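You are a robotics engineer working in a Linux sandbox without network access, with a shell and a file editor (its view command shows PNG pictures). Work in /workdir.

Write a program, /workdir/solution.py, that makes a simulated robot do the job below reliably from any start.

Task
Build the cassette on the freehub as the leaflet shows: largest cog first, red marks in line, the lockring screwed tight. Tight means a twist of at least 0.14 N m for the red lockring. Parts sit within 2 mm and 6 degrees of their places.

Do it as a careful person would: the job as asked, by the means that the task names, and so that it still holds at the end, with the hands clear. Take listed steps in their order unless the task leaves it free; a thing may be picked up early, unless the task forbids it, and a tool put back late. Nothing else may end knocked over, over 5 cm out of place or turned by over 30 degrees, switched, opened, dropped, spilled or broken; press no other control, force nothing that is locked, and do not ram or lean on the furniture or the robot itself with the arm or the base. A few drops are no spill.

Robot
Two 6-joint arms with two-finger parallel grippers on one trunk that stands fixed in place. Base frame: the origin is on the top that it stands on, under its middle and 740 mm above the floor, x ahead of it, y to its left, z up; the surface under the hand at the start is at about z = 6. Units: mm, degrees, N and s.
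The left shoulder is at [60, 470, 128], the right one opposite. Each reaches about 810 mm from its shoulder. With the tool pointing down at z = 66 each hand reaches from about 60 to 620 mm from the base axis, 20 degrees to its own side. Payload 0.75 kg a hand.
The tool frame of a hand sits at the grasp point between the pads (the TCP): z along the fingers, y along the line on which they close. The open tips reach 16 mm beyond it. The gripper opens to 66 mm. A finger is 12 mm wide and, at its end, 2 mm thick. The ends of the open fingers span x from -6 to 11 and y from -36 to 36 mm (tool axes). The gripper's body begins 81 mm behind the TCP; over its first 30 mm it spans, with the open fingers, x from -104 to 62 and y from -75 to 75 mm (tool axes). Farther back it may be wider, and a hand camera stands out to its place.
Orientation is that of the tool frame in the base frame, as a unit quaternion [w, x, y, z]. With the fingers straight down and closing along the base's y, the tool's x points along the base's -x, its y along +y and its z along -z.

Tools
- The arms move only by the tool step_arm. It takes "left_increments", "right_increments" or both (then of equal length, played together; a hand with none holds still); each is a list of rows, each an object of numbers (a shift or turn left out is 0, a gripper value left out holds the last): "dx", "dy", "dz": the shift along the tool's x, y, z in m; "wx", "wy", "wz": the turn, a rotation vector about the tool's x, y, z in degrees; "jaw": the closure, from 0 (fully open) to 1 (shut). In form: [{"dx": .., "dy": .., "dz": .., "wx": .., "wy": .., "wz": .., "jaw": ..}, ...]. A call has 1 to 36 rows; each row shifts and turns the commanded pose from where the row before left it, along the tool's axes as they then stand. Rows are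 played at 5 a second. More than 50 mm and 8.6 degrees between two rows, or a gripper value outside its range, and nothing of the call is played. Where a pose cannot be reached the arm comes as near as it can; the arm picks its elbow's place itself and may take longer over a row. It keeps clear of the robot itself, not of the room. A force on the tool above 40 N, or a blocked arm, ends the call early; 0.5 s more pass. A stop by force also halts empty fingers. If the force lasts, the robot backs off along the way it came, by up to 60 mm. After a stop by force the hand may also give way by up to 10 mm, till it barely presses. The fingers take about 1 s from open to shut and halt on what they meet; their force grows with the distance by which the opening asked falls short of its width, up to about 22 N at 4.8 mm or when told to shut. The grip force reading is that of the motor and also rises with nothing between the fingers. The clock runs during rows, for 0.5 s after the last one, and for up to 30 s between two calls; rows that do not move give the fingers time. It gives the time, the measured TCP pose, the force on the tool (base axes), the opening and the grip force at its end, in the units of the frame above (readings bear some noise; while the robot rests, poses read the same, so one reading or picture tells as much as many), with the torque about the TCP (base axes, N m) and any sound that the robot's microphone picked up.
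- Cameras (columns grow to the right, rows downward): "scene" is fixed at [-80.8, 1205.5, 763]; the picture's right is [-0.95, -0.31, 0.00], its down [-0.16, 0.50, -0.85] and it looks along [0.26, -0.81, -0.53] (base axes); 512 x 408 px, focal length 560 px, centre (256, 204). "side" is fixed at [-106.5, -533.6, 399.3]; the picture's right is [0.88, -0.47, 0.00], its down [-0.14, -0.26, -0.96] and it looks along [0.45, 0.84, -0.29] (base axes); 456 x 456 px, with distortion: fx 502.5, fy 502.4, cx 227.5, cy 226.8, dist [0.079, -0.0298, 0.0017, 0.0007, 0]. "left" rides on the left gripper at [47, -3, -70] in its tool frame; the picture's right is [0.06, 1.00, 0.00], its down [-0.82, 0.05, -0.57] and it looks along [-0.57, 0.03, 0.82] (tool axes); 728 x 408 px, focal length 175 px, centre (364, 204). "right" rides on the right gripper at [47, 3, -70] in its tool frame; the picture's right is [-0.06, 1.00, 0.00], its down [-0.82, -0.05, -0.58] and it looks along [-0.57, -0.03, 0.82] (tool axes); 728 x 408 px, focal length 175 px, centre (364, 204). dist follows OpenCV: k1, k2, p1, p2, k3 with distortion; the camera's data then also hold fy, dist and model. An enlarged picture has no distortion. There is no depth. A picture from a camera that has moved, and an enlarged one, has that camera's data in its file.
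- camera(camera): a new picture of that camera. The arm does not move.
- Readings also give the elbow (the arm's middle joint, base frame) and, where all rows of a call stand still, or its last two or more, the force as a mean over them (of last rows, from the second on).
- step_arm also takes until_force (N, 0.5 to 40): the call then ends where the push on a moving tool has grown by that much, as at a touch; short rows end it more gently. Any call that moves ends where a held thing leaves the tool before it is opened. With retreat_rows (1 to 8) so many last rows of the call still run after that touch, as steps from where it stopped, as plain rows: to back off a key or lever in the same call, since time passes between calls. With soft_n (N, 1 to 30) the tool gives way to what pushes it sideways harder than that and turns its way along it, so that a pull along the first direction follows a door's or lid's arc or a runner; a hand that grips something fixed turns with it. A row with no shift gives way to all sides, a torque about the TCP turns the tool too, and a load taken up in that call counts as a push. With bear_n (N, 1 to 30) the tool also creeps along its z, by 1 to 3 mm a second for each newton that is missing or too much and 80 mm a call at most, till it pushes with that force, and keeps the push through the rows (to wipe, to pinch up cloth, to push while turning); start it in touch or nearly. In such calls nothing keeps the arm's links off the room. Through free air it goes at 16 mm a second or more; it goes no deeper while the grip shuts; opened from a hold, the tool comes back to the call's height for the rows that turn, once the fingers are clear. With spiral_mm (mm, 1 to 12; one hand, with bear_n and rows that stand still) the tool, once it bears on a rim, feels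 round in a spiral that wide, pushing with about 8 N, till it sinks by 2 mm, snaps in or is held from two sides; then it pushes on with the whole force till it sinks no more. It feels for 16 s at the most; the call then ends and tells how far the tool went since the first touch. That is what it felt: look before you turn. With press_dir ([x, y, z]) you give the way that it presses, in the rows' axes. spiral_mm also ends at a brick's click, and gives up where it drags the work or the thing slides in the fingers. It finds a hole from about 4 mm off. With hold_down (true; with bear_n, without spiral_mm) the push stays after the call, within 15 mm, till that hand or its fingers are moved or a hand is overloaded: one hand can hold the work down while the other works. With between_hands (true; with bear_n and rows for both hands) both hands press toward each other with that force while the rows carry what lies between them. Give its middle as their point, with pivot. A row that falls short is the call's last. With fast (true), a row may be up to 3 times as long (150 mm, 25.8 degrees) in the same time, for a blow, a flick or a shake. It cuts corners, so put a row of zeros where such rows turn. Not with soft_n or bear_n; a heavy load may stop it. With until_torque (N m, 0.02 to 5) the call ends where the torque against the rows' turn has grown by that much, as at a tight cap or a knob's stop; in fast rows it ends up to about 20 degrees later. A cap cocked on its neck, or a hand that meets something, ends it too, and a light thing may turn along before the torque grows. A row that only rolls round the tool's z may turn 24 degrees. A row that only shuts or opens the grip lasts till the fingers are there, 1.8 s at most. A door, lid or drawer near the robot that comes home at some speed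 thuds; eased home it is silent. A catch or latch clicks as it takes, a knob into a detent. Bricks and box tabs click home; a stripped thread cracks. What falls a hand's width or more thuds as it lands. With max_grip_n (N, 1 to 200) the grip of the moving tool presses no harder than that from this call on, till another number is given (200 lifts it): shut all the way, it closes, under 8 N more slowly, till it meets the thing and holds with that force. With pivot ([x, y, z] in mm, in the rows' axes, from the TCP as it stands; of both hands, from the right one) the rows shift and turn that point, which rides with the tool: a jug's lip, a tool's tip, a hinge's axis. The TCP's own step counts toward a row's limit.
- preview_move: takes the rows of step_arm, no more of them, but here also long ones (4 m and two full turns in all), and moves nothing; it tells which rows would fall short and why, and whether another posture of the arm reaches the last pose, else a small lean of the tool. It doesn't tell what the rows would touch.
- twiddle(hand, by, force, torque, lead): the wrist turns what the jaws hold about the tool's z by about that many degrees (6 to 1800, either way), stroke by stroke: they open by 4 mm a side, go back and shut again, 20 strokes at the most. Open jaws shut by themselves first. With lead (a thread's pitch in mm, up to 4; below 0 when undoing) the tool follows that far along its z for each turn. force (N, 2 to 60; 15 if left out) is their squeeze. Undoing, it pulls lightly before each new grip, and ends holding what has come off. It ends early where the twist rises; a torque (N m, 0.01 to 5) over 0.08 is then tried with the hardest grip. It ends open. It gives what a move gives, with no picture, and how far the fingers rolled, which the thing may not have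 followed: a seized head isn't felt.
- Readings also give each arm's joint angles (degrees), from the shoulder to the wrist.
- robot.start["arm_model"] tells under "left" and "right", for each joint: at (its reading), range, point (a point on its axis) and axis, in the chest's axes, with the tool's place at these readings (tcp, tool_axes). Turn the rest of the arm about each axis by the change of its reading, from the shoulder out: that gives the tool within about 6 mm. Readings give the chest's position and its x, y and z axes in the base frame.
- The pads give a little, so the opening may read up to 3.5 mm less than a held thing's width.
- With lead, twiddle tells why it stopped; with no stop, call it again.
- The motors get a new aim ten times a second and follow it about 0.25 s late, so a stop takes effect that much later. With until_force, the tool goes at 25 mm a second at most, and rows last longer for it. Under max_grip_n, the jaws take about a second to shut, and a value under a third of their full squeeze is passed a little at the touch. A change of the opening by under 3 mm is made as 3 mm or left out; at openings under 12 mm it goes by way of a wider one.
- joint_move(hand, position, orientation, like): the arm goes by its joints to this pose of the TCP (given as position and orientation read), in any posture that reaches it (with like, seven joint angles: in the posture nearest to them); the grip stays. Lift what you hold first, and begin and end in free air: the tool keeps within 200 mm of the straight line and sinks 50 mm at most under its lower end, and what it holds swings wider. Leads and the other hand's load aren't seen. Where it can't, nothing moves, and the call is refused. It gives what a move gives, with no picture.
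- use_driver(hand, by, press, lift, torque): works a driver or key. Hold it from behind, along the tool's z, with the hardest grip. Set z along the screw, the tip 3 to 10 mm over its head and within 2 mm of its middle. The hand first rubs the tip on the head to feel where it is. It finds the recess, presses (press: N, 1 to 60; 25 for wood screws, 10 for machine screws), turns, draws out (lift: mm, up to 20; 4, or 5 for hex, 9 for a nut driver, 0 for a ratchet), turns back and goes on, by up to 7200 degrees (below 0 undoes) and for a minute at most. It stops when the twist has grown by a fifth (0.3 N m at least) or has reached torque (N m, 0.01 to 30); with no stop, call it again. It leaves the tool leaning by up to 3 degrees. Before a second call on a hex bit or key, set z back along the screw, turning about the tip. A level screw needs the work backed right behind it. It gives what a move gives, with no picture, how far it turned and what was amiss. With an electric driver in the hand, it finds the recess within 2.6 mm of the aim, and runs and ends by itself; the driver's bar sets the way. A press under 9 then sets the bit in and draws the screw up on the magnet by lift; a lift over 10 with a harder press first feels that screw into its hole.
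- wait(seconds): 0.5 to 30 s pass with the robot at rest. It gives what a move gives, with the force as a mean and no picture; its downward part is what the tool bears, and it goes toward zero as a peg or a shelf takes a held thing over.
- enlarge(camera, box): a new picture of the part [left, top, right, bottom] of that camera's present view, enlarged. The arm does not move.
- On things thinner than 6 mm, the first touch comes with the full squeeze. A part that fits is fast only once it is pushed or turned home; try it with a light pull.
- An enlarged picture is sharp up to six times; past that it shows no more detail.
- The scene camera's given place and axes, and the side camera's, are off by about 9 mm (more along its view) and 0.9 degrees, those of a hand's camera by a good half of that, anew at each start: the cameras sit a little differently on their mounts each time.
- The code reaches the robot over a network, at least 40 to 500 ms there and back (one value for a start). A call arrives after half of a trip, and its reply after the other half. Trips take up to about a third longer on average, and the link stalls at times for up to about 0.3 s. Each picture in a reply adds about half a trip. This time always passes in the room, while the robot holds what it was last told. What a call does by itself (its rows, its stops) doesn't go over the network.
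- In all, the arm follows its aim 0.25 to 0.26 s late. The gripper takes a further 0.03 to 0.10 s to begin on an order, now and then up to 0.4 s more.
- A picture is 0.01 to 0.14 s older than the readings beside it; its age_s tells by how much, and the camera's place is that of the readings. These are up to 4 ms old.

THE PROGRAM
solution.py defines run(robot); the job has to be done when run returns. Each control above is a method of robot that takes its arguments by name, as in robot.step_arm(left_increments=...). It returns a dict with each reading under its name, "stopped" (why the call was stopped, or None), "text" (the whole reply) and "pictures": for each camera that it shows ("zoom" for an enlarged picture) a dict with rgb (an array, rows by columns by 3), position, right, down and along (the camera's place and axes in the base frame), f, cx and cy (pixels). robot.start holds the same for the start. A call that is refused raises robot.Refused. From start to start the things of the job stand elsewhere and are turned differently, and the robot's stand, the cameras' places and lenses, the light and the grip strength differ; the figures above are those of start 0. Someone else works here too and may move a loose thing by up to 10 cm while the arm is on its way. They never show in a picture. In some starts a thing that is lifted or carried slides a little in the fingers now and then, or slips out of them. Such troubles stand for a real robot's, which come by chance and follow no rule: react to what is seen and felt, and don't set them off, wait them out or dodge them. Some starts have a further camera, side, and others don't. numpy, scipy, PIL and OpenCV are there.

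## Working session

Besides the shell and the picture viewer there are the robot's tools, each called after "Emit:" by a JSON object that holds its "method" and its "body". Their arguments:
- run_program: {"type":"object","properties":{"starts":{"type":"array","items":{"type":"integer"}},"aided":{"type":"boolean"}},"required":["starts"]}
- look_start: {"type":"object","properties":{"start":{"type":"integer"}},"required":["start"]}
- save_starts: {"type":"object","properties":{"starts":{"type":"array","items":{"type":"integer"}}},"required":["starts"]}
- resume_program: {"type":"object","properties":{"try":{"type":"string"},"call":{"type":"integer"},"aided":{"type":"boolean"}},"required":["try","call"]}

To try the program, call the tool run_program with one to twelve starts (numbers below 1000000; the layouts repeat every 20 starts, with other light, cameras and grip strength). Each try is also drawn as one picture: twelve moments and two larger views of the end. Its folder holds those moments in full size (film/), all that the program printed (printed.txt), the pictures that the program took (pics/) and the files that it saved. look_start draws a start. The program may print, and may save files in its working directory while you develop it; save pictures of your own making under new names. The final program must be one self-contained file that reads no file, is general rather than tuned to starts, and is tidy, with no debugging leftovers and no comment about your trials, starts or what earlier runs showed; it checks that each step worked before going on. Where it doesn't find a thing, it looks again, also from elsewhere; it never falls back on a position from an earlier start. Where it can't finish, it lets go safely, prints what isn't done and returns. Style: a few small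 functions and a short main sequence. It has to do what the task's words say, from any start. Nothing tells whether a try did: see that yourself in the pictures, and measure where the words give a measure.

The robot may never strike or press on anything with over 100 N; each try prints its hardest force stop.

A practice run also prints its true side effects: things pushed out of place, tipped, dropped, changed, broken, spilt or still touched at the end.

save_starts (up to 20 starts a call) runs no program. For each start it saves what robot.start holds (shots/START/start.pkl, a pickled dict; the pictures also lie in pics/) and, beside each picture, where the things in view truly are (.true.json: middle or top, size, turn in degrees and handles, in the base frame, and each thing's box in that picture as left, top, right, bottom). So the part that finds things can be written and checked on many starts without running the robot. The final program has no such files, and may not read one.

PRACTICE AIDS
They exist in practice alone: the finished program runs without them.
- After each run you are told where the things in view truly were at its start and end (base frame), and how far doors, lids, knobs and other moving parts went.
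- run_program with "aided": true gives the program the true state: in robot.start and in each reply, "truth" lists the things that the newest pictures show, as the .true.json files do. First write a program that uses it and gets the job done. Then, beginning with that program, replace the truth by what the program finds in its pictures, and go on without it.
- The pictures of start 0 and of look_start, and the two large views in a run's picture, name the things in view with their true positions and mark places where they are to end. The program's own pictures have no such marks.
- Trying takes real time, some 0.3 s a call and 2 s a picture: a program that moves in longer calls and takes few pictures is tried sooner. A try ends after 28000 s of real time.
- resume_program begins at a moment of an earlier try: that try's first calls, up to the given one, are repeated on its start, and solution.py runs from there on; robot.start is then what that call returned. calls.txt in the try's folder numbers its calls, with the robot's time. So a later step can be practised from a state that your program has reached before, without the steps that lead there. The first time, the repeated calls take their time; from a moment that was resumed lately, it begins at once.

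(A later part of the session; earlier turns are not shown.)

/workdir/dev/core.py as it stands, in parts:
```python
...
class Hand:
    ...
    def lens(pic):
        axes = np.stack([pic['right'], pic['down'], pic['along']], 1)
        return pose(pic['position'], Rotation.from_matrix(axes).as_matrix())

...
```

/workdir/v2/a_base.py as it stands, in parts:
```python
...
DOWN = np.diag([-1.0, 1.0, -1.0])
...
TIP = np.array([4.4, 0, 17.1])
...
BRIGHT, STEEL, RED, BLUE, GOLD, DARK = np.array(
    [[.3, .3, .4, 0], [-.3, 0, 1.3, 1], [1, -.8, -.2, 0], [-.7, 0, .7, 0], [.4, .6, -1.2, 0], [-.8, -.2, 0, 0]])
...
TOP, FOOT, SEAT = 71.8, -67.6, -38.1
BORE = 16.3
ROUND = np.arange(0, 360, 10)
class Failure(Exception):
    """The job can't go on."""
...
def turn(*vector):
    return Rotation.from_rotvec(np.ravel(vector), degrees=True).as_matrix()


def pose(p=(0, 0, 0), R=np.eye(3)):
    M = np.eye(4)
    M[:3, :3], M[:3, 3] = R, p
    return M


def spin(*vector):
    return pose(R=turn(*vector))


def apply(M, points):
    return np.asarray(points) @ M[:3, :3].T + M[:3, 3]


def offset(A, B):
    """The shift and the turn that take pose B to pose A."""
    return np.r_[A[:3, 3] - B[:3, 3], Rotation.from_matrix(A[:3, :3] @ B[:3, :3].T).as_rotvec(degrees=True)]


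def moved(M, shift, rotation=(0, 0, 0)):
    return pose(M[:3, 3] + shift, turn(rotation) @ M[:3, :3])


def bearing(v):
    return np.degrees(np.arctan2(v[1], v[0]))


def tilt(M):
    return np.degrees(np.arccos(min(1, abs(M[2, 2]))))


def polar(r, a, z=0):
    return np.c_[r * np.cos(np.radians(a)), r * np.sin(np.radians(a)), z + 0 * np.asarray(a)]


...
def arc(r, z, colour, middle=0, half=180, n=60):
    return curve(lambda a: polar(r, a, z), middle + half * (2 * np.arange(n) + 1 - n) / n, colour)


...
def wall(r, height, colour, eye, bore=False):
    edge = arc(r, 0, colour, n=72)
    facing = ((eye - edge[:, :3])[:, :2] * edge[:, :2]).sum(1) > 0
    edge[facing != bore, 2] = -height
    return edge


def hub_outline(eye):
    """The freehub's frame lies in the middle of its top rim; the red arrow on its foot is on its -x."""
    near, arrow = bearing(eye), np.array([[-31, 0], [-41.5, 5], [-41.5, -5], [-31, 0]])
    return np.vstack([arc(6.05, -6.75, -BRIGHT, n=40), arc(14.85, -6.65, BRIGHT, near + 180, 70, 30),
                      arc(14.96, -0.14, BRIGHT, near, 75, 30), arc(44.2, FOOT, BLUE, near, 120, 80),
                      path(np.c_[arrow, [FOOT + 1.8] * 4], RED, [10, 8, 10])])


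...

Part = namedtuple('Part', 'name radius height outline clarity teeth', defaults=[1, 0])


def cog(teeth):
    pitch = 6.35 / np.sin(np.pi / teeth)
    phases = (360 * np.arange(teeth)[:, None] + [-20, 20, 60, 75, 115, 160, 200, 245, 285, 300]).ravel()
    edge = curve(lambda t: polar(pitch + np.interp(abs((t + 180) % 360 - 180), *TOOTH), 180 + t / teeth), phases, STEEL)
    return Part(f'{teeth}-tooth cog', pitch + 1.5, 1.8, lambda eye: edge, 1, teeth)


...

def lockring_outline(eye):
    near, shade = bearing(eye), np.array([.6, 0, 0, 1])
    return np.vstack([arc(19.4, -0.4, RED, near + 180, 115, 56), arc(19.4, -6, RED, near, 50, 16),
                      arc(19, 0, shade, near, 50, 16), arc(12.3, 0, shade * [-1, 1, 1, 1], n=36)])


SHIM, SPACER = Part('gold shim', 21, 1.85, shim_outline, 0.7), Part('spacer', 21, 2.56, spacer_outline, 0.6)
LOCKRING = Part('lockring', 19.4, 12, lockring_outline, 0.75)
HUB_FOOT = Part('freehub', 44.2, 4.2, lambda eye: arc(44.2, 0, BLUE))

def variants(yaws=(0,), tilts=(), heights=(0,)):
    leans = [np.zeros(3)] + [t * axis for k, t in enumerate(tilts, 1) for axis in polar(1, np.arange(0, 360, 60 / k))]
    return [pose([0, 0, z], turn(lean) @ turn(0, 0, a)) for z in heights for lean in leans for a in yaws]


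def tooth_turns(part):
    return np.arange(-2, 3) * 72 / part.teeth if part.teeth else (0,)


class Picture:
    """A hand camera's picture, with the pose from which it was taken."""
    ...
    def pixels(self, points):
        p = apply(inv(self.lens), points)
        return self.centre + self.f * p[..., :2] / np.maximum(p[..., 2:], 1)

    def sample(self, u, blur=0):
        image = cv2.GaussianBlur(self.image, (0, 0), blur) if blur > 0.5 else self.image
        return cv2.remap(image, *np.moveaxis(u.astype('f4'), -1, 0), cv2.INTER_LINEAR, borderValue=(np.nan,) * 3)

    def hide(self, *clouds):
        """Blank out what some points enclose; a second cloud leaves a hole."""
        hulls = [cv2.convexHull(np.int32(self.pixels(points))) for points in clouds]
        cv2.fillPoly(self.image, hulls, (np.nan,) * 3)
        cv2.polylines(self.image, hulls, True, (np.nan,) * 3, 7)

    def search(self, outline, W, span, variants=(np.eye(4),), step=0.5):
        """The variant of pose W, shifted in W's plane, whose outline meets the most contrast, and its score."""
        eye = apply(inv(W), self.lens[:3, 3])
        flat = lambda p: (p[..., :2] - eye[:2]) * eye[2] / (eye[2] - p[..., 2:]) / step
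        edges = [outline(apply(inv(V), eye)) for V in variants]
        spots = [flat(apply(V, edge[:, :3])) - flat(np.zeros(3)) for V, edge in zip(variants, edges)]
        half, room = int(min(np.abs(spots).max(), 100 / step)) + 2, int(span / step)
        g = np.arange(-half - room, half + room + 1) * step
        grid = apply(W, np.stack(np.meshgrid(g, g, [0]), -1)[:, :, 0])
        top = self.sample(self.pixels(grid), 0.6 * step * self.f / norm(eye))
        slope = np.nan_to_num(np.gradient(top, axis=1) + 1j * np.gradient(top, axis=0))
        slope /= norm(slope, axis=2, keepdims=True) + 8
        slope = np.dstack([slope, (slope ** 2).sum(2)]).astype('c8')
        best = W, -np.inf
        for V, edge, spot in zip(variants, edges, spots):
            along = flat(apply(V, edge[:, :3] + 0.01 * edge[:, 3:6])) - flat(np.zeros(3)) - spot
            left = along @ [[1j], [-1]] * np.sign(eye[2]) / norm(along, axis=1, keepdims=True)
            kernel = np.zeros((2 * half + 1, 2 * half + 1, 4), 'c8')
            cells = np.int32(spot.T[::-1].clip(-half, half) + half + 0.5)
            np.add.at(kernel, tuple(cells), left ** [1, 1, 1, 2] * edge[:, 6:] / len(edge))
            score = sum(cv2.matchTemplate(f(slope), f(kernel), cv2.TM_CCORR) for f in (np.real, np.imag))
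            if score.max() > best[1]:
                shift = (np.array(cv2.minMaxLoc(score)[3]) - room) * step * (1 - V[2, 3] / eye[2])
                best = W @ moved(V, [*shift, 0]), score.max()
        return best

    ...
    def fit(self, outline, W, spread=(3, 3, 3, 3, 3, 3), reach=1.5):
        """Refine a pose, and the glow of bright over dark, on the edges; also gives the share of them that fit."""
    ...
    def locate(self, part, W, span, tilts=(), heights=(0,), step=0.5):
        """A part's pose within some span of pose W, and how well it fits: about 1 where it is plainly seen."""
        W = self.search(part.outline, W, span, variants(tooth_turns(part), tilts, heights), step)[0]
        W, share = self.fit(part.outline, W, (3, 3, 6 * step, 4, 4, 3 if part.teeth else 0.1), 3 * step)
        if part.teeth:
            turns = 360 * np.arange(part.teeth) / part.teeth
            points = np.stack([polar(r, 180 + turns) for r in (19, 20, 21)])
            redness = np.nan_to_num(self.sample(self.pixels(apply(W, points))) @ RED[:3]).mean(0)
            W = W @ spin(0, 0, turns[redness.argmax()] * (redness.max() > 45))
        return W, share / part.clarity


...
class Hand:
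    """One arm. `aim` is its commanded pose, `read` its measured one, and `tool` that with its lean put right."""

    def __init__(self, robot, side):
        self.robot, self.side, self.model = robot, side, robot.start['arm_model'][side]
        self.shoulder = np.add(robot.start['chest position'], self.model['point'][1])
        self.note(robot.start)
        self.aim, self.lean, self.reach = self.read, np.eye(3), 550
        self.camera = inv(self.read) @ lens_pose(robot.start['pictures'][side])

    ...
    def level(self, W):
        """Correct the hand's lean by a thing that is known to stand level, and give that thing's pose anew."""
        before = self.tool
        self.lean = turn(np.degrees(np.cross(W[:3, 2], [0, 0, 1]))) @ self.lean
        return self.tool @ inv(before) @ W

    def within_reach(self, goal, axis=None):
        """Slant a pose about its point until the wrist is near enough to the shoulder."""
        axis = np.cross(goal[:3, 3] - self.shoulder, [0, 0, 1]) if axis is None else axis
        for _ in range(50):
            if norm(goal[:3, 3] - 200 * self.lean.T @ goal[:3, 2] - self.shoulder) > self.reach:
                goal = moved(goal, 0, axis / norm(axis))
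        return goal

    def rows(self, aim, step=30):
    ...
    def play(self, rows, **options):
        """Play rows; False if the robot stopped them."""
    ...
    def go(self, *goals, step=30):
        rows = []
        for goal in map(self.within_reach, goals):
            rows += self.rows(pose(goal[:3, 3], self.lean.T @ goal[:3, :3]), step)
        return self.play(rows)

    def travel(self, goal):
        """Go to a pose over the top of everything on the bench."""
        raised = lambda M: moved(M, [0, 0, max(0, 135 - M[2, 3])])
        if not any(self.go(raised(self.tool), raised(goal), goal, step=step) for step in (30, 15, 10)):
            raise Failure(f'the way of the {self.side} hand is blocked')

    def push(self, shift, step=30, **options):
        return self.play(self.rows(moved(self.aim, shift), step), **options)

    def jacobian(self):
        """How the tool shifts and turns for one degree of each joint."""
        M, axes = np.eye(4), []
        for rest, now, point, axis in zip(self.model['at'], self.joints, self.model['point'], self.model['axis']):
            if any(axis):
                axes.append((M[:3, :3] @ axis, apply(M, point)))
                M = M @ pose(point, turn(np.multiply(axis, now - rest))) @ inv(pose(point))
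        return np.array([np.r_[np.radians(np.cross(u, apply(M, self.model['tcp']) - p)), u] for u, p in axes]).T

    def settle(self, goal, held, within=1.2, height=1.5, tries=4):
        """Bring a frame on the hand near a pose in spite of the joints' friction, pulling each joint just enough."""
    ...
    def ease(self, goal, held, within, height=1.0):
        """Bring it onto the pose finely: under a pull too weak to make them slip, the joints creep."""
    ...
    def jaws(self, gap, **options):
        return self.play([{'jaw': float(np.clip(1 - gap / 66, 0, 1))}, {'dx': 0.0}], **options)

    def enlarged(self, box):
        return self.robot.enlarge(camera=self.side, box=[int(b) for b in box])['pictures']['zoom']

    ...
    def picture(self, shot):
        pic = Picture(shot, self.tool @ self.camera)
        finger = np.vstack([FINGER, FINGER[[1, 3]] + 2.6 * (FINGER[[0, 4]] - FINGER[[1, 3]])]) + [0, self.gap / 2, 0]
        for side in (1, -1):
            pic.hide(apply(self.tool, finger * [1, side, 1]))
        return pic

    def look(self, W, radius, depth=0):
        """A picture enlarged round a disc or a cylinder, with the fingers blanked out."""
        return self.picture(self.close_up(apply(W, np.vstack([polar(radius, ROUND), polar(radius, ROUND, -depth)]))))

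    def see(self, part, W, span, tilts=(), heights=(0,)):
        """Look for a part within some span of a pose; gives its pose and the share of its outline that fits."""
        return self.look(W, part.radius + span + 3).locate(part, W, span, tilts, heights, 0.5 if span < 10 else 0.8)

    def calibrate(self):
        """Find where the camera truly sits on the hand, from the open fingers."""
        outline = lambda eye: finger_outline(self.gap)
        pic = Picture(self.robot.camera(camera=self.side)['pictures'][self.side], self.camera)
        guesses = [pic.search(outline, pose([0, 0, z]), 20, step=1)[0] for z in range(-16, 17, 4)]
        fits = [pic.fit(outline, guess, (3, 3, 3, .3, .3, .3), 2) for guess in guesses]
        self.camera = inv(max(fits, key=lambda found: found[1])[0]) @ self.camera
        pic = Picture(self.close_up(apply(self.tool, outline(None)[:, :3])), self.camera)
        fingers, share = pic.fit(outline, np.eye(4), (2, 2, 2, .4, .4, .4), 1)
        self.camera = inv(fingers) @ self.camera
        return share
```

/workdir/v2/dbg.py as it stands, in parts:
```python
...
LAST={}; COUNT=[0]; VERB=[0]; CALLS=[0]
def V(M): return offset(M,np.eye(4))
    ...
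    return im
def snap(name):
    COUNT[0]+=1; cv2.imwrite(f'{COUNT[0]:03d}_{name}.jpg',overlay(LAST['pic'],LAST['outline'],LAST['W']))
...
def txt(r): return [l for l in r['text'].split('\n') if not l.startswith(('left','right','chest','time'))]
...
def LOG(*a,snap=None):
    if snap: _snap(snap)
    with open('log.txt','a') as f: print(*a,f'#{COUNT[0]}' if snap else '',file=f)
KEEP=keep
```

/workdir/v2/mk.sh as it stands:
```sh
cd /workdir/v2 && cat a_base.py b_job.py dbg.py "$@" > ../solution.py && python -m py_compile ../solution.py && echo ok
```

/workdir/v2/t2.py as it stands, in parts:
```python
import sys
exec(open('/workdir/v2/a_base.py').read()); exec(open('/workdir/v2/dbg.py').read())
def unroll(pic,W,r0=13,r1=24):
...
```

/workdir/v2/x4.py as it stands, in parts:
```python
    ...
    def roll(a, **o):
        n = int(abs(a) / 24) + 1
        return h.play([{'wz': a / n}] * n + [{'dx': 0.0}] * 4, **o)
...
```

```bash
cd /workdir; cp v2/b_job.py v2/b_job_v4.py; python - <<'EOF'
s=open('v2/a_base.py').read()
def rep(a,b):
    global s
    assert s.count(a)==1,(s.count(a),a)
    s=s.replace(a,b)
rep("""Part = namedtuple('Part', 'name radius height outline clarity teeth', defaults=[1, 0])
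""","""# Clarity is the share of its outline that commonly shows; tint weighs red, green, blue and 1 to above 0 on its face.

Part = namedtuple('Part', 'name radius height outline clarity teeth tint pegged', defaults=[1, 0, (0, 0, 0, 1), None])
""")
rep("""on its -x.

# Clarity""","""on its -x.
# Clarity""")
rep("""def lockring_outline(eye):""","""def pegged_outline(eye):
    return np.vstack([wall(21, 2.56, DARK, eye), arc(16, 0.44, -DARK, n=72)])


def lockring_outline(eye):""")
rep("""SHIM, SPACER = Part('gold shim', 21, 1.85, shim_outline, 0.7), Part('spacer', 21, 2.56, spacer_outline, 0.6)
LOCKRING = Part('lockring', 19.4, 12, lockring_outline, 0.75)
""","""def crowned_outline(eye):
    \"\"\"The freehub with the last cog on it.\"\"\"
    return np.vstack([hub_outline(eye), cog(11).outline(eye)])


SHIM = Part('gold shim', 21, 1.85, shim_outline, 0.7)
SPACER = Part('spacer', 21, 2.56, spacer_outline, 0.85, tint=(1, 0, -1, 45), pegged=pegged_outline)
LOCKRING = Part('lockring', 19.4, 12, lockring_outline, 0.75, tint=(1, -1.8, 0, -10))
""")
rep("""        W = self.search(part.outline, W, span, variants(tooth_turns(part), tilts, heights), step)[0]
        W, share = self.fit(part.outline, W, (3, 3, 6 * step, 4, 4, 3 if part.teeth else 0.1), 3 * step)
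        if part.teeth:""","""        guesses, spread = variants(tooth_turns(part), tilts, heights), (3, 3, 6 * step, 4, 4, 3 if part.teeth else 0.1)
        outlines = [part.outline, part.pegged] if part.pegged and W[2, 3] < 35 else [part.outline]
        W, share = max((self.fit(outline, self.search(outline, W, span, guesses, step), spread, 3 * step)
                        for outline in outlines), key=lambda found: found[1])
        face = self.sample(self.pixels(apply(W, polar(part.radius - 1.7, ROUND)))[None])[0] @ part.tint[:3] + part.tint[3]
        if (face < 0).sum() > (face > 0).sum():
            return W, 0
        if part.teeth:""")
rep("""meets the most contrast, and its score.\"\"\"""","""meets the most contrast.\"\"\"""")
rep("""score.max()
        return best
""","""score.max()
        return best[0]
""")
rep("""pic.search(outline, pose([0, 0, z]), 20, step=1)[0]""","""pic.search(outline, pose([0, 0, z]), 20, step=1)""")
rep("""        self.aim, self.lean, self.reach = self.read, np.eye(3), 550
""","""        self.aim, self.lean, self.reach, self.back = self.read, np.eye(3), reach, np.inf
""")
rep("""    def __init__(self, robot, side):""","""    def __init__(self, robot, side, reach=555):""")
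rep("""        \"\"\"Slant a pose about its point until the wrist is near enough to the shoulder.\"\"\"
        axis = np.cross(goal[:3, 3] - self.shoulder, [0, 0, 1]) if axis is None else axis
        for _ in range(50):
            if norm(goal[:3, 3] - 200 * self.lean.T @ goal[:3, 2] - self.shoulder) > self.reach:
                goal = moved(goal, 0, axis / norm(axis))
        return goal
""","""        \"\"\"Slant a pose about its point until the wrist is near enough to the shoulder, and no farther than `back`.\"\"\"
        while tilt(goal) < 42:
            wrist = goal[:3, 3] - 200 * self.lean.T @ goal[:3, 2]
            if wrist[0] < self.back and norm(wrist - self.shoulder) < self.reach:
                break
            outward = wrist - self.shoulder if wrist[0] < self.back else [1, 0, 0]
            about = np.cross(outward, [0, 0, 1]) if axis is None else axis
            goal = moved(goal, 0, about / norm(about))
        return goal
""")
rep("""    def jacobian(self):""","""    def roll(self, angle, step, **options):
        \"\"\"Turn the wrist clockwise, as seen from above.\"\"\"
        n, self.aim = int(abs(angle) / step) + 1, self.aim @ spin(0, 0, angle)
        return self.play([{'wz': float(angle / n)}] * n, **options)

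    def jacobian(self):""")
open('v2/a_base.py','w').write(s)
EOF
cat > v2/b_job.py <<'EOF'


TIPS = pose(TIP, DOWN)
VANTAGES = [(x, y) for x in (200, 330, 450) for y in (0, 200, 400)]
REST = {'left': pose([300, 400, 240], DOWN), 'right': pose([300, -330, 260], DOWN)}
WIDEST = 33
TWIST = 0.22


class Bench:
    """The freehub, the height of the stack on it, the parts that wait on their pegs, and all pegs."""

    def __init__(self):
        self.hub, self.top, self.stock, self.pegs = None, SEAT, [], []
        self.front, self.back = -np.inf, np.inf

    def views(self, hand, near):
        """Overhead pictures, the nearest to a pose first, with the waiting parts blanked out."""
        for spot in sorted(VANTAGES, key=lambda spot: norm(spot - near[:2, 3])):
            hand.travel(pose([*spot, 200], DOWN))
            pic = hand.picture(hand.enlarged([182, 0, 546, 204]))
            for part, W in self.stock:
                pic.hide(apply(W, polar(part.radius - 2, ROUND)))
            yield pic, pose([*(pic.lens[:2, 3] + 80 * pic.lens[:2, 2]), 0])

    def take_stock(self, hand, parts):
        missing = list(parts)
        for pic, under in self.views(hand, self.hub):
            for part in list(missing):
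                W, share = pic.locate(part, under, 200, (), (22,), 1)
                if share > 0.85 and 10 < W[2, 3] < 32:
                    LOG(' stock', part.name, V(W), round(share, 2))
                    missing.remove(part)
                    self.stock.append((part, W))
                    self.pegs.append(W)
                    pic.hide(apply(W, polar(part.radius + 3, ROUND)))
            if not missing:
                break
        if not self.stock:
            raise Failure('no parts are in sight')
        self.stock.sort(key=lambda entry: -norm(entry[1][:3, 3] - hand.shoulder))
        self.front, self.back = min(W[0, 3] for W in self.pegs), max(W[0, 3] for W in self.pegs)

    def draw(self, part):
        """Strike a part off the stock, and give its pose; the freehub's if it is not in stock."""
        for i, (kind, W) in enumerate(self.stock):
            if kind == part:
                del self.stock[i]
                return pose(W[:3, 3])
        return self.hub

    def clearance(self, point, W):
        """How far a point is from the nearest higher thing, other than what stands in the middle of a pose."""
        things = [(M, 19, 23) for M in self.pegs] + [(M, part.radius, 23) for part, M in self.stock]
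        things += [(self.hub, 44, 5), (self.hub, 40 - (self.top - SEAT) / 2.4, TOP + self.top), (self.hub, 18, TOP)]
        return min([norm(point[:2] - M[:2, 3]) - radius for M, radius, top in things
                    if top > point[2] and norm(M[:2, 3] - W[:2, 3]) > 10] + [99])


def see_hub(hand, hub, span=6, guesses=(np.eye(4),)):
    """Look at the freehub from in front with an empty hand; gives the picture, the freehub's pose and its fit."""
    hand.travel(hub @ pose([-35, 0, 30]) @ inv(TIPS))
    pic = hand.look(hub, 46 + span, -FOOT)
    found, share = pic.fit(hub_outline, pic.search(hub_outline, hub, span, guesses), (4, 4, 4, 3, 3, 3), 3)
    if share > 0.5:
        hub = hand.level(found)
        pic.lens = hand.tool @ hand.camera
    return pic, hub, share


def find_hub(hand, bench):
    for pic, under in bench.views(hand, hand.tool):
        W, share = pic.locate(HUB_FOOT, under, 200, (), (TOP + FOOT,), 1)
        if share > 0.6:
            hub = see_hub(hand, pose([*W[:2, 3], TOP]), 30, variants(range(-20, 21, 10), (3,), (-6, 0, 6)))[1]
            pic, hub, share = see_hub(hand, hub)
            LOG('hub', V(hub), round(share, 2), snap='hub')
            if share > 0.6:
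                return hub
    raise Failure('the freehub is not in sight')


def close_look(hand, bench, part, W):
    """Look at a part that is thought to lie near a pose."""
    height = max(W[2, 3], TOP * (norm(W[:2, 3] - bench.hub[:2, 3]) < 70)) + 45
    hand.travel(pose([*W[:2, 3], height]) @ inv(TIPS))
    pic = hand.look(W, part.radius + 25)
    found, share = pic.locate(part, W, 22, (), (-5, 0, 5), 0.8)
    if share < 0.85:
        found, share = pic.locate(part, W, 22, (8, 16, 24), (-6, 0, 6), 0.8)
    LOG('  found', V(found), round(share, 2), snap='found')
    return found if share > 0.55 else None


def guesses(hand, bench, part, near):
    """Where a part may lie: where it was last known, against the freehub, or anywhere else on the bench."""
    if near[2, 3] < 40:
        yield near
    for pic, under in bench.views(hand, near):
        KEEP('scan', pic, part=part.name, under=under, hub=bench.hub, top=bench.top)
        searches = [(under, 170, (), (3, 12, 21), 1), (under, 170, (10, 20, 30), (6, 14, 22), 1.2)]
        if norm(under[:2, 3] - bench.hub[:2, 3]) < 110:
            searches.append((bench.hub, 60, (10, 20, 30, 40, 50), range(0, -56, -9), 1.2))
        for search in searches:
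            W, share = pic.locate(part, *search)
            LOG('  scan', V(W), round(share, 2), snap='scan')
            if share > (0.45 if W[0, 3] < bench.back + 20 else 0.8):
                yield W


def fetch(left, right, bench, part, W):
    """Have the right hand bring a part to the clear top in front of the pegs; gives where it then lies."""
    left.travel(REST['left'])
    right.back = bench.back - 15
    for attempt in range(4):
        W = close_look(right, bench, part, W)
        if W is None:
            break
        held = take(right, bench, part, W, 6, 3 * attempt)
        if held is not None:
            start = right.tool @ held
            W = pose([bench.front - 70, 20, W[2, 3]], turn(0, 0, 70) @ pose(R=start[:3, :3])[:3, :3])
            right.go(moved(start, [-60, 0, 60]) @ inv(held))
            set_down(right, W, held)
            break
    right.travel(REST['right'])
    return W if W is None else pose(W[:3, 3])


def find(left, right, bench, part, near):
    for W in guesses(left, bench, part, near):
        if W[0, 3] > bench.back + 25 or norm((W[:3, 3] - left.shoulder)[:2]) > 660:
            W = fetch(left, right, bench, part, W)
        W = W if W is None else close_look(left, bench, part, W)
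        if W is not None:
            return W
    raise Failure(f'the {part.name} is not in sight')


def pry(hand, part, W):
    """Tip a cog up on its peg with one slanted finger, so that a finger finds room in its bore."""
    face = TIPS @ pose([0, 33, 10])
    beside = lambda up: W @ pose([0, part.radius, -part.height], turn(-20, 0, 0)) @ pose([0, 4, up])
    hand.go(beside(35) @ inv(face))
    hand.settle(beside(18), face, 1.5, 2)
    W = hand.see(part, W, 9, (), (-4, 0, 4))[0]
    hand.settle(beside(7), face, 1.2, 2)
    hand.ease(beside(0), face, 0.7)
    flat = W = hand.see(part, W, 3)[0]
    LOG('  under', offset(beside(0), hand.tool @ face))
    hand.jaws(48, max_grip_n=3)
    for rise in [3] + [1.5] * 12:
        hand.push([0, 0, rise], step=1.5)
        seen, share = hand.see(part, W, 5, (5,))
        W = seen if share > 0.7 else W
        if tilt(inv(flat) @ W) > 8:
            break
    LOG('  pried', V(inv(flat) @ W), hand.gap)
    hand.jaws(66)
    hand.push([0, 0, 25])
    W = hand.see(part, W, 6, (5, 10))[0]
    LOG('  stays', V(inv(flat) @ W))
    return W


def choose_grip(hand, bench, part, W, caprice):
    """The frame of the fingertips in a part's own: across its rim or, if it is too wide, astride its wall."""
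    middle = (BORE + part.radius - 1.4) / 2 * (part.radius > WIDEST)
    options = []
    for way in range(-100, 101, 20):
        for side in (1, -1):
            G = W @ spin(0, 0, way) @ pose([0, side * middle, 0])
            heading, slope = bearing(G[:3, 0]), np.degrees(np.arcsin(G[2, 1]))
            upright = pose(G[:3, 3] + [0, 0, 30], turn(0, 0, heading) @ turn(slope - np.clip(slope, -12, 12), 0, 0))
            tips = hand.within_reach(upright @ inv(TIPS), -upright[:3, 1]) @ TIPS
            tips[:3, 3] = G[:3, 3]
            fingers = apply(G, np.outer([1, -1], [0, part.radius - middle + 6, 0]) - [0, 0, 4])
            cost = (abs(heading) + abs(way) * bool(part.teeth)) / 4 + 2 * tilt(tips) - 10 * (G[2, 3] - W[2, 3])
            cost += 3 * abs(slope) * (not middle) + sum(6 * max(0, 8 - bench.clearance(p, W)) for p in fingers)
            options.append((cost + 999 * (abs(heading) > 105) + caprice * np.random.rand(), inv(W) @ tips))
    return min(options, key=lambda option: option[0])[1]


def deepen(hand, part, peg, held):
    """Bear a cog's far side on its peg, so that it slides up level between the fingers that pinch its wall."""
    side = -np.sign(held[1, 3])
    rim = apply(held, polar(part.radius, ROUND))
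    depth = TIP[2] - rim[(rim[:, 1] * side).argmax(), 2]
    beside = (hand.tool @ TIPS)[:3, 1] * [side, side, 0] * (BORE + part.radius - 4)
    over = lambda up: pose(peg[:3, 3] + beside + [0, 0, up], turn(0, 0, bearing((hand.tool @ TIPS)[:3, 0])))
    hand.settle(over(18), TIPS, 2, 3, 2)
    ok = hand.settle(over(2.7 - depth), TIPS, 2.5, 1, 4)
    LOG('  deepen', round(depth, 1), ok, offset(over(2.7 - depth), hand.tool @ TIPS), hand.force)
    W = hand.tool @ held
    W, share = hand.see(part, pose([*W[:2, 3], peg[2, 3] + 2.7], turn(0, 0, bearing(W[:3, 0]))), 5, (5, 10), (-3, 0, 3))
    held = inv(hand.tool) @ W if share > 0.55 else held
    LOG('  deep', V(inv(TIPS) @ held), round(share, 2))
    hand.push([0, 0, 30], step=10)
    return held


def take(hand, bench, part, W, depth, caprice):
    """Pick a part up; gives its pose in the hand, or None."""
    wide, peg = part.radius > WIDEST, None
    if wide and tilt(W) < 4 and 16 < W[2, 3] < 28:
        peg, W = W, pry(hand, part, W)
        if tilt(inv(peg) @ W) < 4:
            return None
    grip = choose_grip(hand, bench, part, W, caprice)
    over = lambda up, aside=0: moved(W @ grip, np.r_[-aside * (W @ grip)[:2, 0], up])
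    hand.go(over(28) @ inv(TIPS))
    hand.jaws(part.radius - BORE + 10 if wide else 2 * part.radius + 12)
    for up, span, tilts, heights in ((14, 9, (5, 10), (-4, 0, 4)), (5, 3, (), (0,))):
        hand.settle(over(up), TIPS)
        seen, share = hand.see(part, W, span, tilts, heights)
        LOG('  near', V(seen), round(share, 2), 'grip', V(W @ grip)[3:], snap='near' if up == 5 or share < 0.6 else None)
        if share < 0.5:
            return None
        W = seen if part.teeth else seen @ spin(0, 0, bearing(W[:3, 0]) - bearing(seen[:3, 0]))
    depth = 3.6 if wide else depth
    if W[2, 3] - part.height < 14:
        depth = min(depth, over(0)[2, 3] - apply(W, polar(part.radius, ROUND, -part.height))[:, 2].min() + 1)
    if not wide and part.radius > 29:
        hand.settle(over(5, 16), TIPS, 1.5, 2, 3)
        hand.settle(over(-depth, 16), TIPS, 1, 1)
    ok = hand.settle(over(-depth), TIPS, 1, 0.6, 6)
    LOG('  down', ok, round(depth, 1), offset(over(-depth), hand.tool @ TIPS)[:3], hand.force)
    hand.jaws(0, max_grip_n=200)
    held, origin = inv(hand.tool) @ W, hand.tool
    if hand.gap > 10 and hand.push([0, 0, 30 if peg is None else 16], step=5):
        W, share = hand.see(part, hand.tool @ held, 5, (5, 10), (-3, 0))
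        LOG('  lifted', V(inv(hand.tool @ TIPS) @ W), round(share, 2), hand.gap, snap='lifted')
        if hand.gap > 10 and share > 0.55:
            held = inv(hand.tool) @ W
            if not part.teeth:
                held = held @ spin(0, 0, bearing((hand.tool @ TIPS)[:3, 0]) - bearing(W[:3, 0]))
            return held if peg is None else deepen(hand, part, peg, held)
        hand.go(moved(origin, [0, 0, 6]))
    LOG('  no grip', hand.gap)
    let_go(hand)


def let_go(hand):
    hand.jaws(hand.gap + 10)
    hand.push([0, 0, 25])
    hand.jaws(66)


def set_down(hand, W, held):
    hand.travel(moved(W, [0, 0, 25]) @ inv(held))
    hand.settle(moved(W, [0, 0, 3]), held, 3, 2)
    LOG('  set down', V(hand.tool @ held), hand.force, hand.gap)
    let_go(hand)


def carry(hand, hub, part, held):
    """Carry a part low to the freehub's side and then up over it; False if it has left the hand."""
    for step in (25, 12, 8):
        W = hand.tool @ held
        away = (W[:3, 3] - hub[:3, 3]) * [1, 1, 0]
        inward, low = -away * max(0, 1 - (part.radius + 60) / norm(away)), [0, 0, max(0, 55 - W[2, 3])]
        way = [moved(W, low), moved(W, inward + low), moved(W, inward + [0, 0, TOP + 25 + part.height - W[2, 3]])]
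        there = hand.go(*[M @ inv(held) for M in way + [hub @ pose([0, 0, part.height + 25])]], step=step)
        if there or hand.gap < 10:
            return hand.gap > 10
    return False


def centre(hand, hub, part, held):
    """Centre a part just over the freehub; False if it is not seen in the hand."""
    over = lambda up: hub @ pose([0, 0, part.height + up])
    outline = crowned_outline if part is LOCKRING else hub_outline
    hand.settle(over(12), held, 1, 2)
    for k in range(8):
        pic = hand.look(hub, 50, -FOOT)
        W, share = pic.fit(part.outline, hand.tool @ held, (1, 1, 1, 1, 1, 1 if part.teeth else 0.1))
        share /= part.clarity
        if k == 0 or share < 0.6:
            W, share = pic.locate(part, hand.tool @ held, 4, (5, 10), (-6, -3, 0))
        if share < 0.6:
            W, share = pic.locate(part, hand.tool @ held, 10, (8, 16, 24, 32), range(-12, 7, 3), 0.7)
        held = inv(hand.tool) @ W
        KEEP('over', pic, part=part.name, W=W, hub=hub, k=k)
        LOG('   held', V(inv(TIPS) @ held), round(share, 2), snap='held' if k == 0 else None)
        if hand.gap < 10 or share < 0.45:
            return False
        body = apply(W, np.vstack([polar(part.radius + 0.5, ROUND, z) for z in (0, -min(part.height, 6))]))
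        pic.hide(body) if part is LOCKRING else pic.hide(body, apply(W, polar(BORE, ROUND, -1)))
        guess = pic.search(outline, hub, 8, variants(heights=(-3, 0, 3))) if k == 0 else hub
        hub, seen = pic.fit(outline, guess, (2, 2, 2, 1, 1, 0.5))
        tips = apply(inv(held), TIP + np.outer([1, -1], [0, hand.gap / 2, 0]))
        up = 1.5 + max([0] + [-z - part.height for x, y, z in tips if np.hypot(x, y) < 17])
        miss, slack = offset(W, over(up)), 0.25 if part.teeth else 0.45
        LOG('   hub', V(hub), round(seen, 2), 'miss', miss, CALLS[0], snap='hubtop' if k == 1 else None)
        if norm(miss[:2]) < slack and abs(miss[2]) < 1.3 and norm(miss[3:]) < 2.5:
            break
        hand.ease(over(up), held, slack - 0.1)
    LOG('  RELEASE', part.name, miss, 'up', round(up, 1), 'tool', V(hand.tool @ TIPS)[3:], k)
    return True


def inspect(hand, bench, part):
    """Look at the freehub. Gives whether the part is seated, and else the pose in which it hangs on it, if it does."""
    pic, bench.hub, share = see_hub(hand, bench.hub)
    hub, top = bench.hub, bench.top + part.height
    KEEP('seat', pic, part=part.name, hub=hub, top=top)
    LOG('  hub', V(hub), round(share, 2))
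    if part is LOCKRING:
        W, share = pic.locate(part, hub, 12, (6, 12, 18), range(4, 15, 2), 0.7)
        LOG('  LOCK', V(inv(hub) @ W), round(share, 2), snap='lock')
        miss = offset(W, hub @ pose([0, 0, 7]))
        return share > 0.55 and norm(miss[:2]) < 2.5 and abs(miss[2]) < 2.8 and tilt(W) < 5, W if share > 0.55 else None
    whole, seat = pic.image.copy(), hub @ pose([0, 0, top])
    pic.hide(apply(hub, np.vstack([polar(17.3, ROUND), polar(17.3, ROUND, top)])))
    W = pic.search(part.outline, seat, 0, variants(tooth_turns(part)))
    W, share = pic.fit(part.outline, W, (0.4, 0.4, 1.5, 1, 1, 3 if part.teeth else 0.1), 1)
    LOG('  SEAT', part.name, V(inv(seat) @ W), round(share, 2), snap='seat')
    if share > (0.4 if part.teeth else 0.2) and abs(W[2, 3] - seat[2, 3]) < 1.5 and tilt(W) < 2:
        return True, W
    pic.image = whole
    W, share = pic.locate(part, hub, 5, (6, 12, 18), np.arange(2, top - 1, -3), 0.7)
    if share < 0.65:
        steep = pic.locate(part, hub, 25, (10, 20, 30, 40, 50), range(2, -19, -4), 1)
        W, share = max((W, share), steep, key=lambda found: found[1])
    LOG('  HUNG', V(inv(hub) @ W), round(share, 2), snap='hung')
    return False, W if share > 0.45 else None


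def press(hand, bench, part, W):
    """Level a part that hangs askew with two fingertips, drawing it toward its high side and turning it into line."""
    hub = bench.hub
    uphill = np.r_[W[2, :2] @ W[:2, :2].T, 0] if tilt(W) > 2 else (hub - W)[:3, 3] * [1, 1, 0]
    twist = np.clip(1.3 * bearing((inv(W) @ hub)[:3, 0]), -20, 20) * bool(part.teeth)
    off = norm((hub - W)[:2, 3])
    over = lambda z, aside, turned=0: pose(W[:3, 3] + aside * uphill / norm(uphill) + [0, 0, z],
                                           turn(0, 0, bearing(uphill) % 180 - 90 + turned))
    above = max(28, hub[2, 3] - W[2, 3] + 10)
    hand.jaws(np.clip(2 * part.radius - 16, 38, 46))
    hand.go(over(above + 8, 0) @ inv(TIPS))
    hand.settle(over(14, 0), TIPS, 1.5, 2)
    seen, share = hand.see(part, W, 6)
    W = moved(W, seen[:3, 3] - W[:3, 3]) if share > 0.5 else W
    lowest = max(-3, hub[2, 3] + bench.top + part.height - W[2, 3])
    for z, aside, turned in ((7, -1, 0), (1.5, 0, 0), (0, off + 1.5, 0), (lowest, off + 1, twist)):
        hand.settle(over(z, aside, turned), TIPS, 1, 1, 3)
        LOG('  press', round(z, 1), offset(over(z, aside, turned), hand.tool @ TIPS)[:3], hand.force)
    hand.go(over(above, 0) @ inv(TIPS))
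    hand.jaws(66)


def tighten(hand, W):
    """Screw the lockring home, stroke by stroke; True once it stands the full twist without turning on."""
    grip, turned = pose([2, 0, TIP[2]], DOWN), 0
    over = lambda up: pose(W[:3, 3] + [0, 0, up], turn(0, 0, bearing((hand.tool @ TIPS)[:3, 0])))
    hand.go(over(12) @ inv(grip))
    for _ in range(9):
        hand.jaws(54)
        hand.roll(hand.joints[-1] - 140, 22)
        for up in (2, -4.5) if turned == 0 else (-4.5,):
            seen, share = hand.see(LOCKRING, W, 5, (), (-2, 0, 2))
            W = seen if share > 0.6 else W
            hand.settle(over(up), grip, 0.8, 0.6, 6)
        hand.jaws(0, max_grip_n=200)
        before, gap = hand.joints[-1], hand.gap
        firm = not hand.roll(24, 3, until_torque=TWIST)
        LOG(' stroke', V(W), round(share, 2), gap, firm, before - hand.joints[-1], hand.reply['left_wrist_torque'], hand.force, txt(hand.reply), snap='stroke')
        if firm and turned > 540 and hand.gap > 30:
            return True
        hand.roll(255, 12, until_torque=TWIST)
        turned += before - hand.joints[-1]
        LOG('  turned', turned, hand.reply['left_wrist_torque'], hand.force, txt(hand.reply))
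    return False


def fit_part(left, right, bench, part):
    """Get one part onto the stack; gives its pose there."""
    near, hung = bench.draw(part), None
    for attempt in range(10):
        LOG(part.name, attempt, left.reply['time'], CALLS[0])
        near = find(left, right, bench, part, near) if hung is None else hung
        held = take(left, bench, part, near, np.clip(part.height - bench.top, 3, 8), 12 * attempt)
        if held is None and hung is None:
            continue
        if held is not None:
            if carry(left, bench.hub, part, held) and centre(left, bench.hub, part, held) or left.gap < 10:
                near = left.tool
                let_go(left)
            else:
                set_down(left, near, held)
        for presses in range(4):
            seated, hung = inspect(left, bench, part)
            if seated:
                bench.top += part.height
                return hung
            if hung is None or part is LOCKRING or presses == 3:
                break
            if norm((hung - bench.hub)[:2, 3]) > (6 if part.radius > WIDEST else 3):
                break
            press(left, bench, part, hung)
    raise Failure(f'the {part.name} does not go on')


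def screw_on(left, right, bench):
    tight = tighten(left, fit_part(left, right, bench, LOCKRING))
    let_go(left)
    left.roll(left.joints[-1] - 45, 22)
    if not tight:
        raise Failure('the lockring does not get tight')
    LOG('  final', inspect(left, bench, LOCKRING)[0])


def run(robot):
    left, right, bench = Hand(robot, 'left'), Hand(robot, 'right', 580), Bench()
    left.calibrate()
    right.calibrate()
    try:
        right.travel(REST['right'])
        bench.hub = find_hub(left, bench)
        parts = [SHIM] + [part for teeth in range(19, 10, -1) for part in (cog(teeth), SPACER)][:-1]
        bench.take_stock(left, parts)
        for part in parts[:PARTS[0]]:
            fit_part(left, right, bench, part)
        screw_on(left, right, bench)
        left.travel(REST['left'])
        LOG('DONE', left.reply['time'], CALLS[0])
    except Failure as failure:
        LOG('FAILED', failure)
EOF
cat >> v2/dbg.py <<'EOF'
PARTS=[99]
EOF
python - <<'EOF'
s=open('/workdir/v2/dbg.py').read()
s=s.replace("""def snap(name):""","""_locate=Picture.locate
def _dlocate(self,part,*a,**k):
    W,q=_locate(self,part,*a,**k); LAST.update(pic=self,outline=part.outline,W=W,q=q); return W,q
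Picture.locate=_dlocate
def snap(name):""",1)
open('/workdir/v2/dbg.py','w').write(s)
EOF
cat > v2/x5.py <<'EOF'
PARTS[0]=0
crowned_outline=hub_outline
_fp=fit_part
def fit_part(l,r,b,p):
    b.top=0.4; return _fp(l,r,b,p)
EOF
sh v2/mk.sh x5.py
```

```text
ok
```

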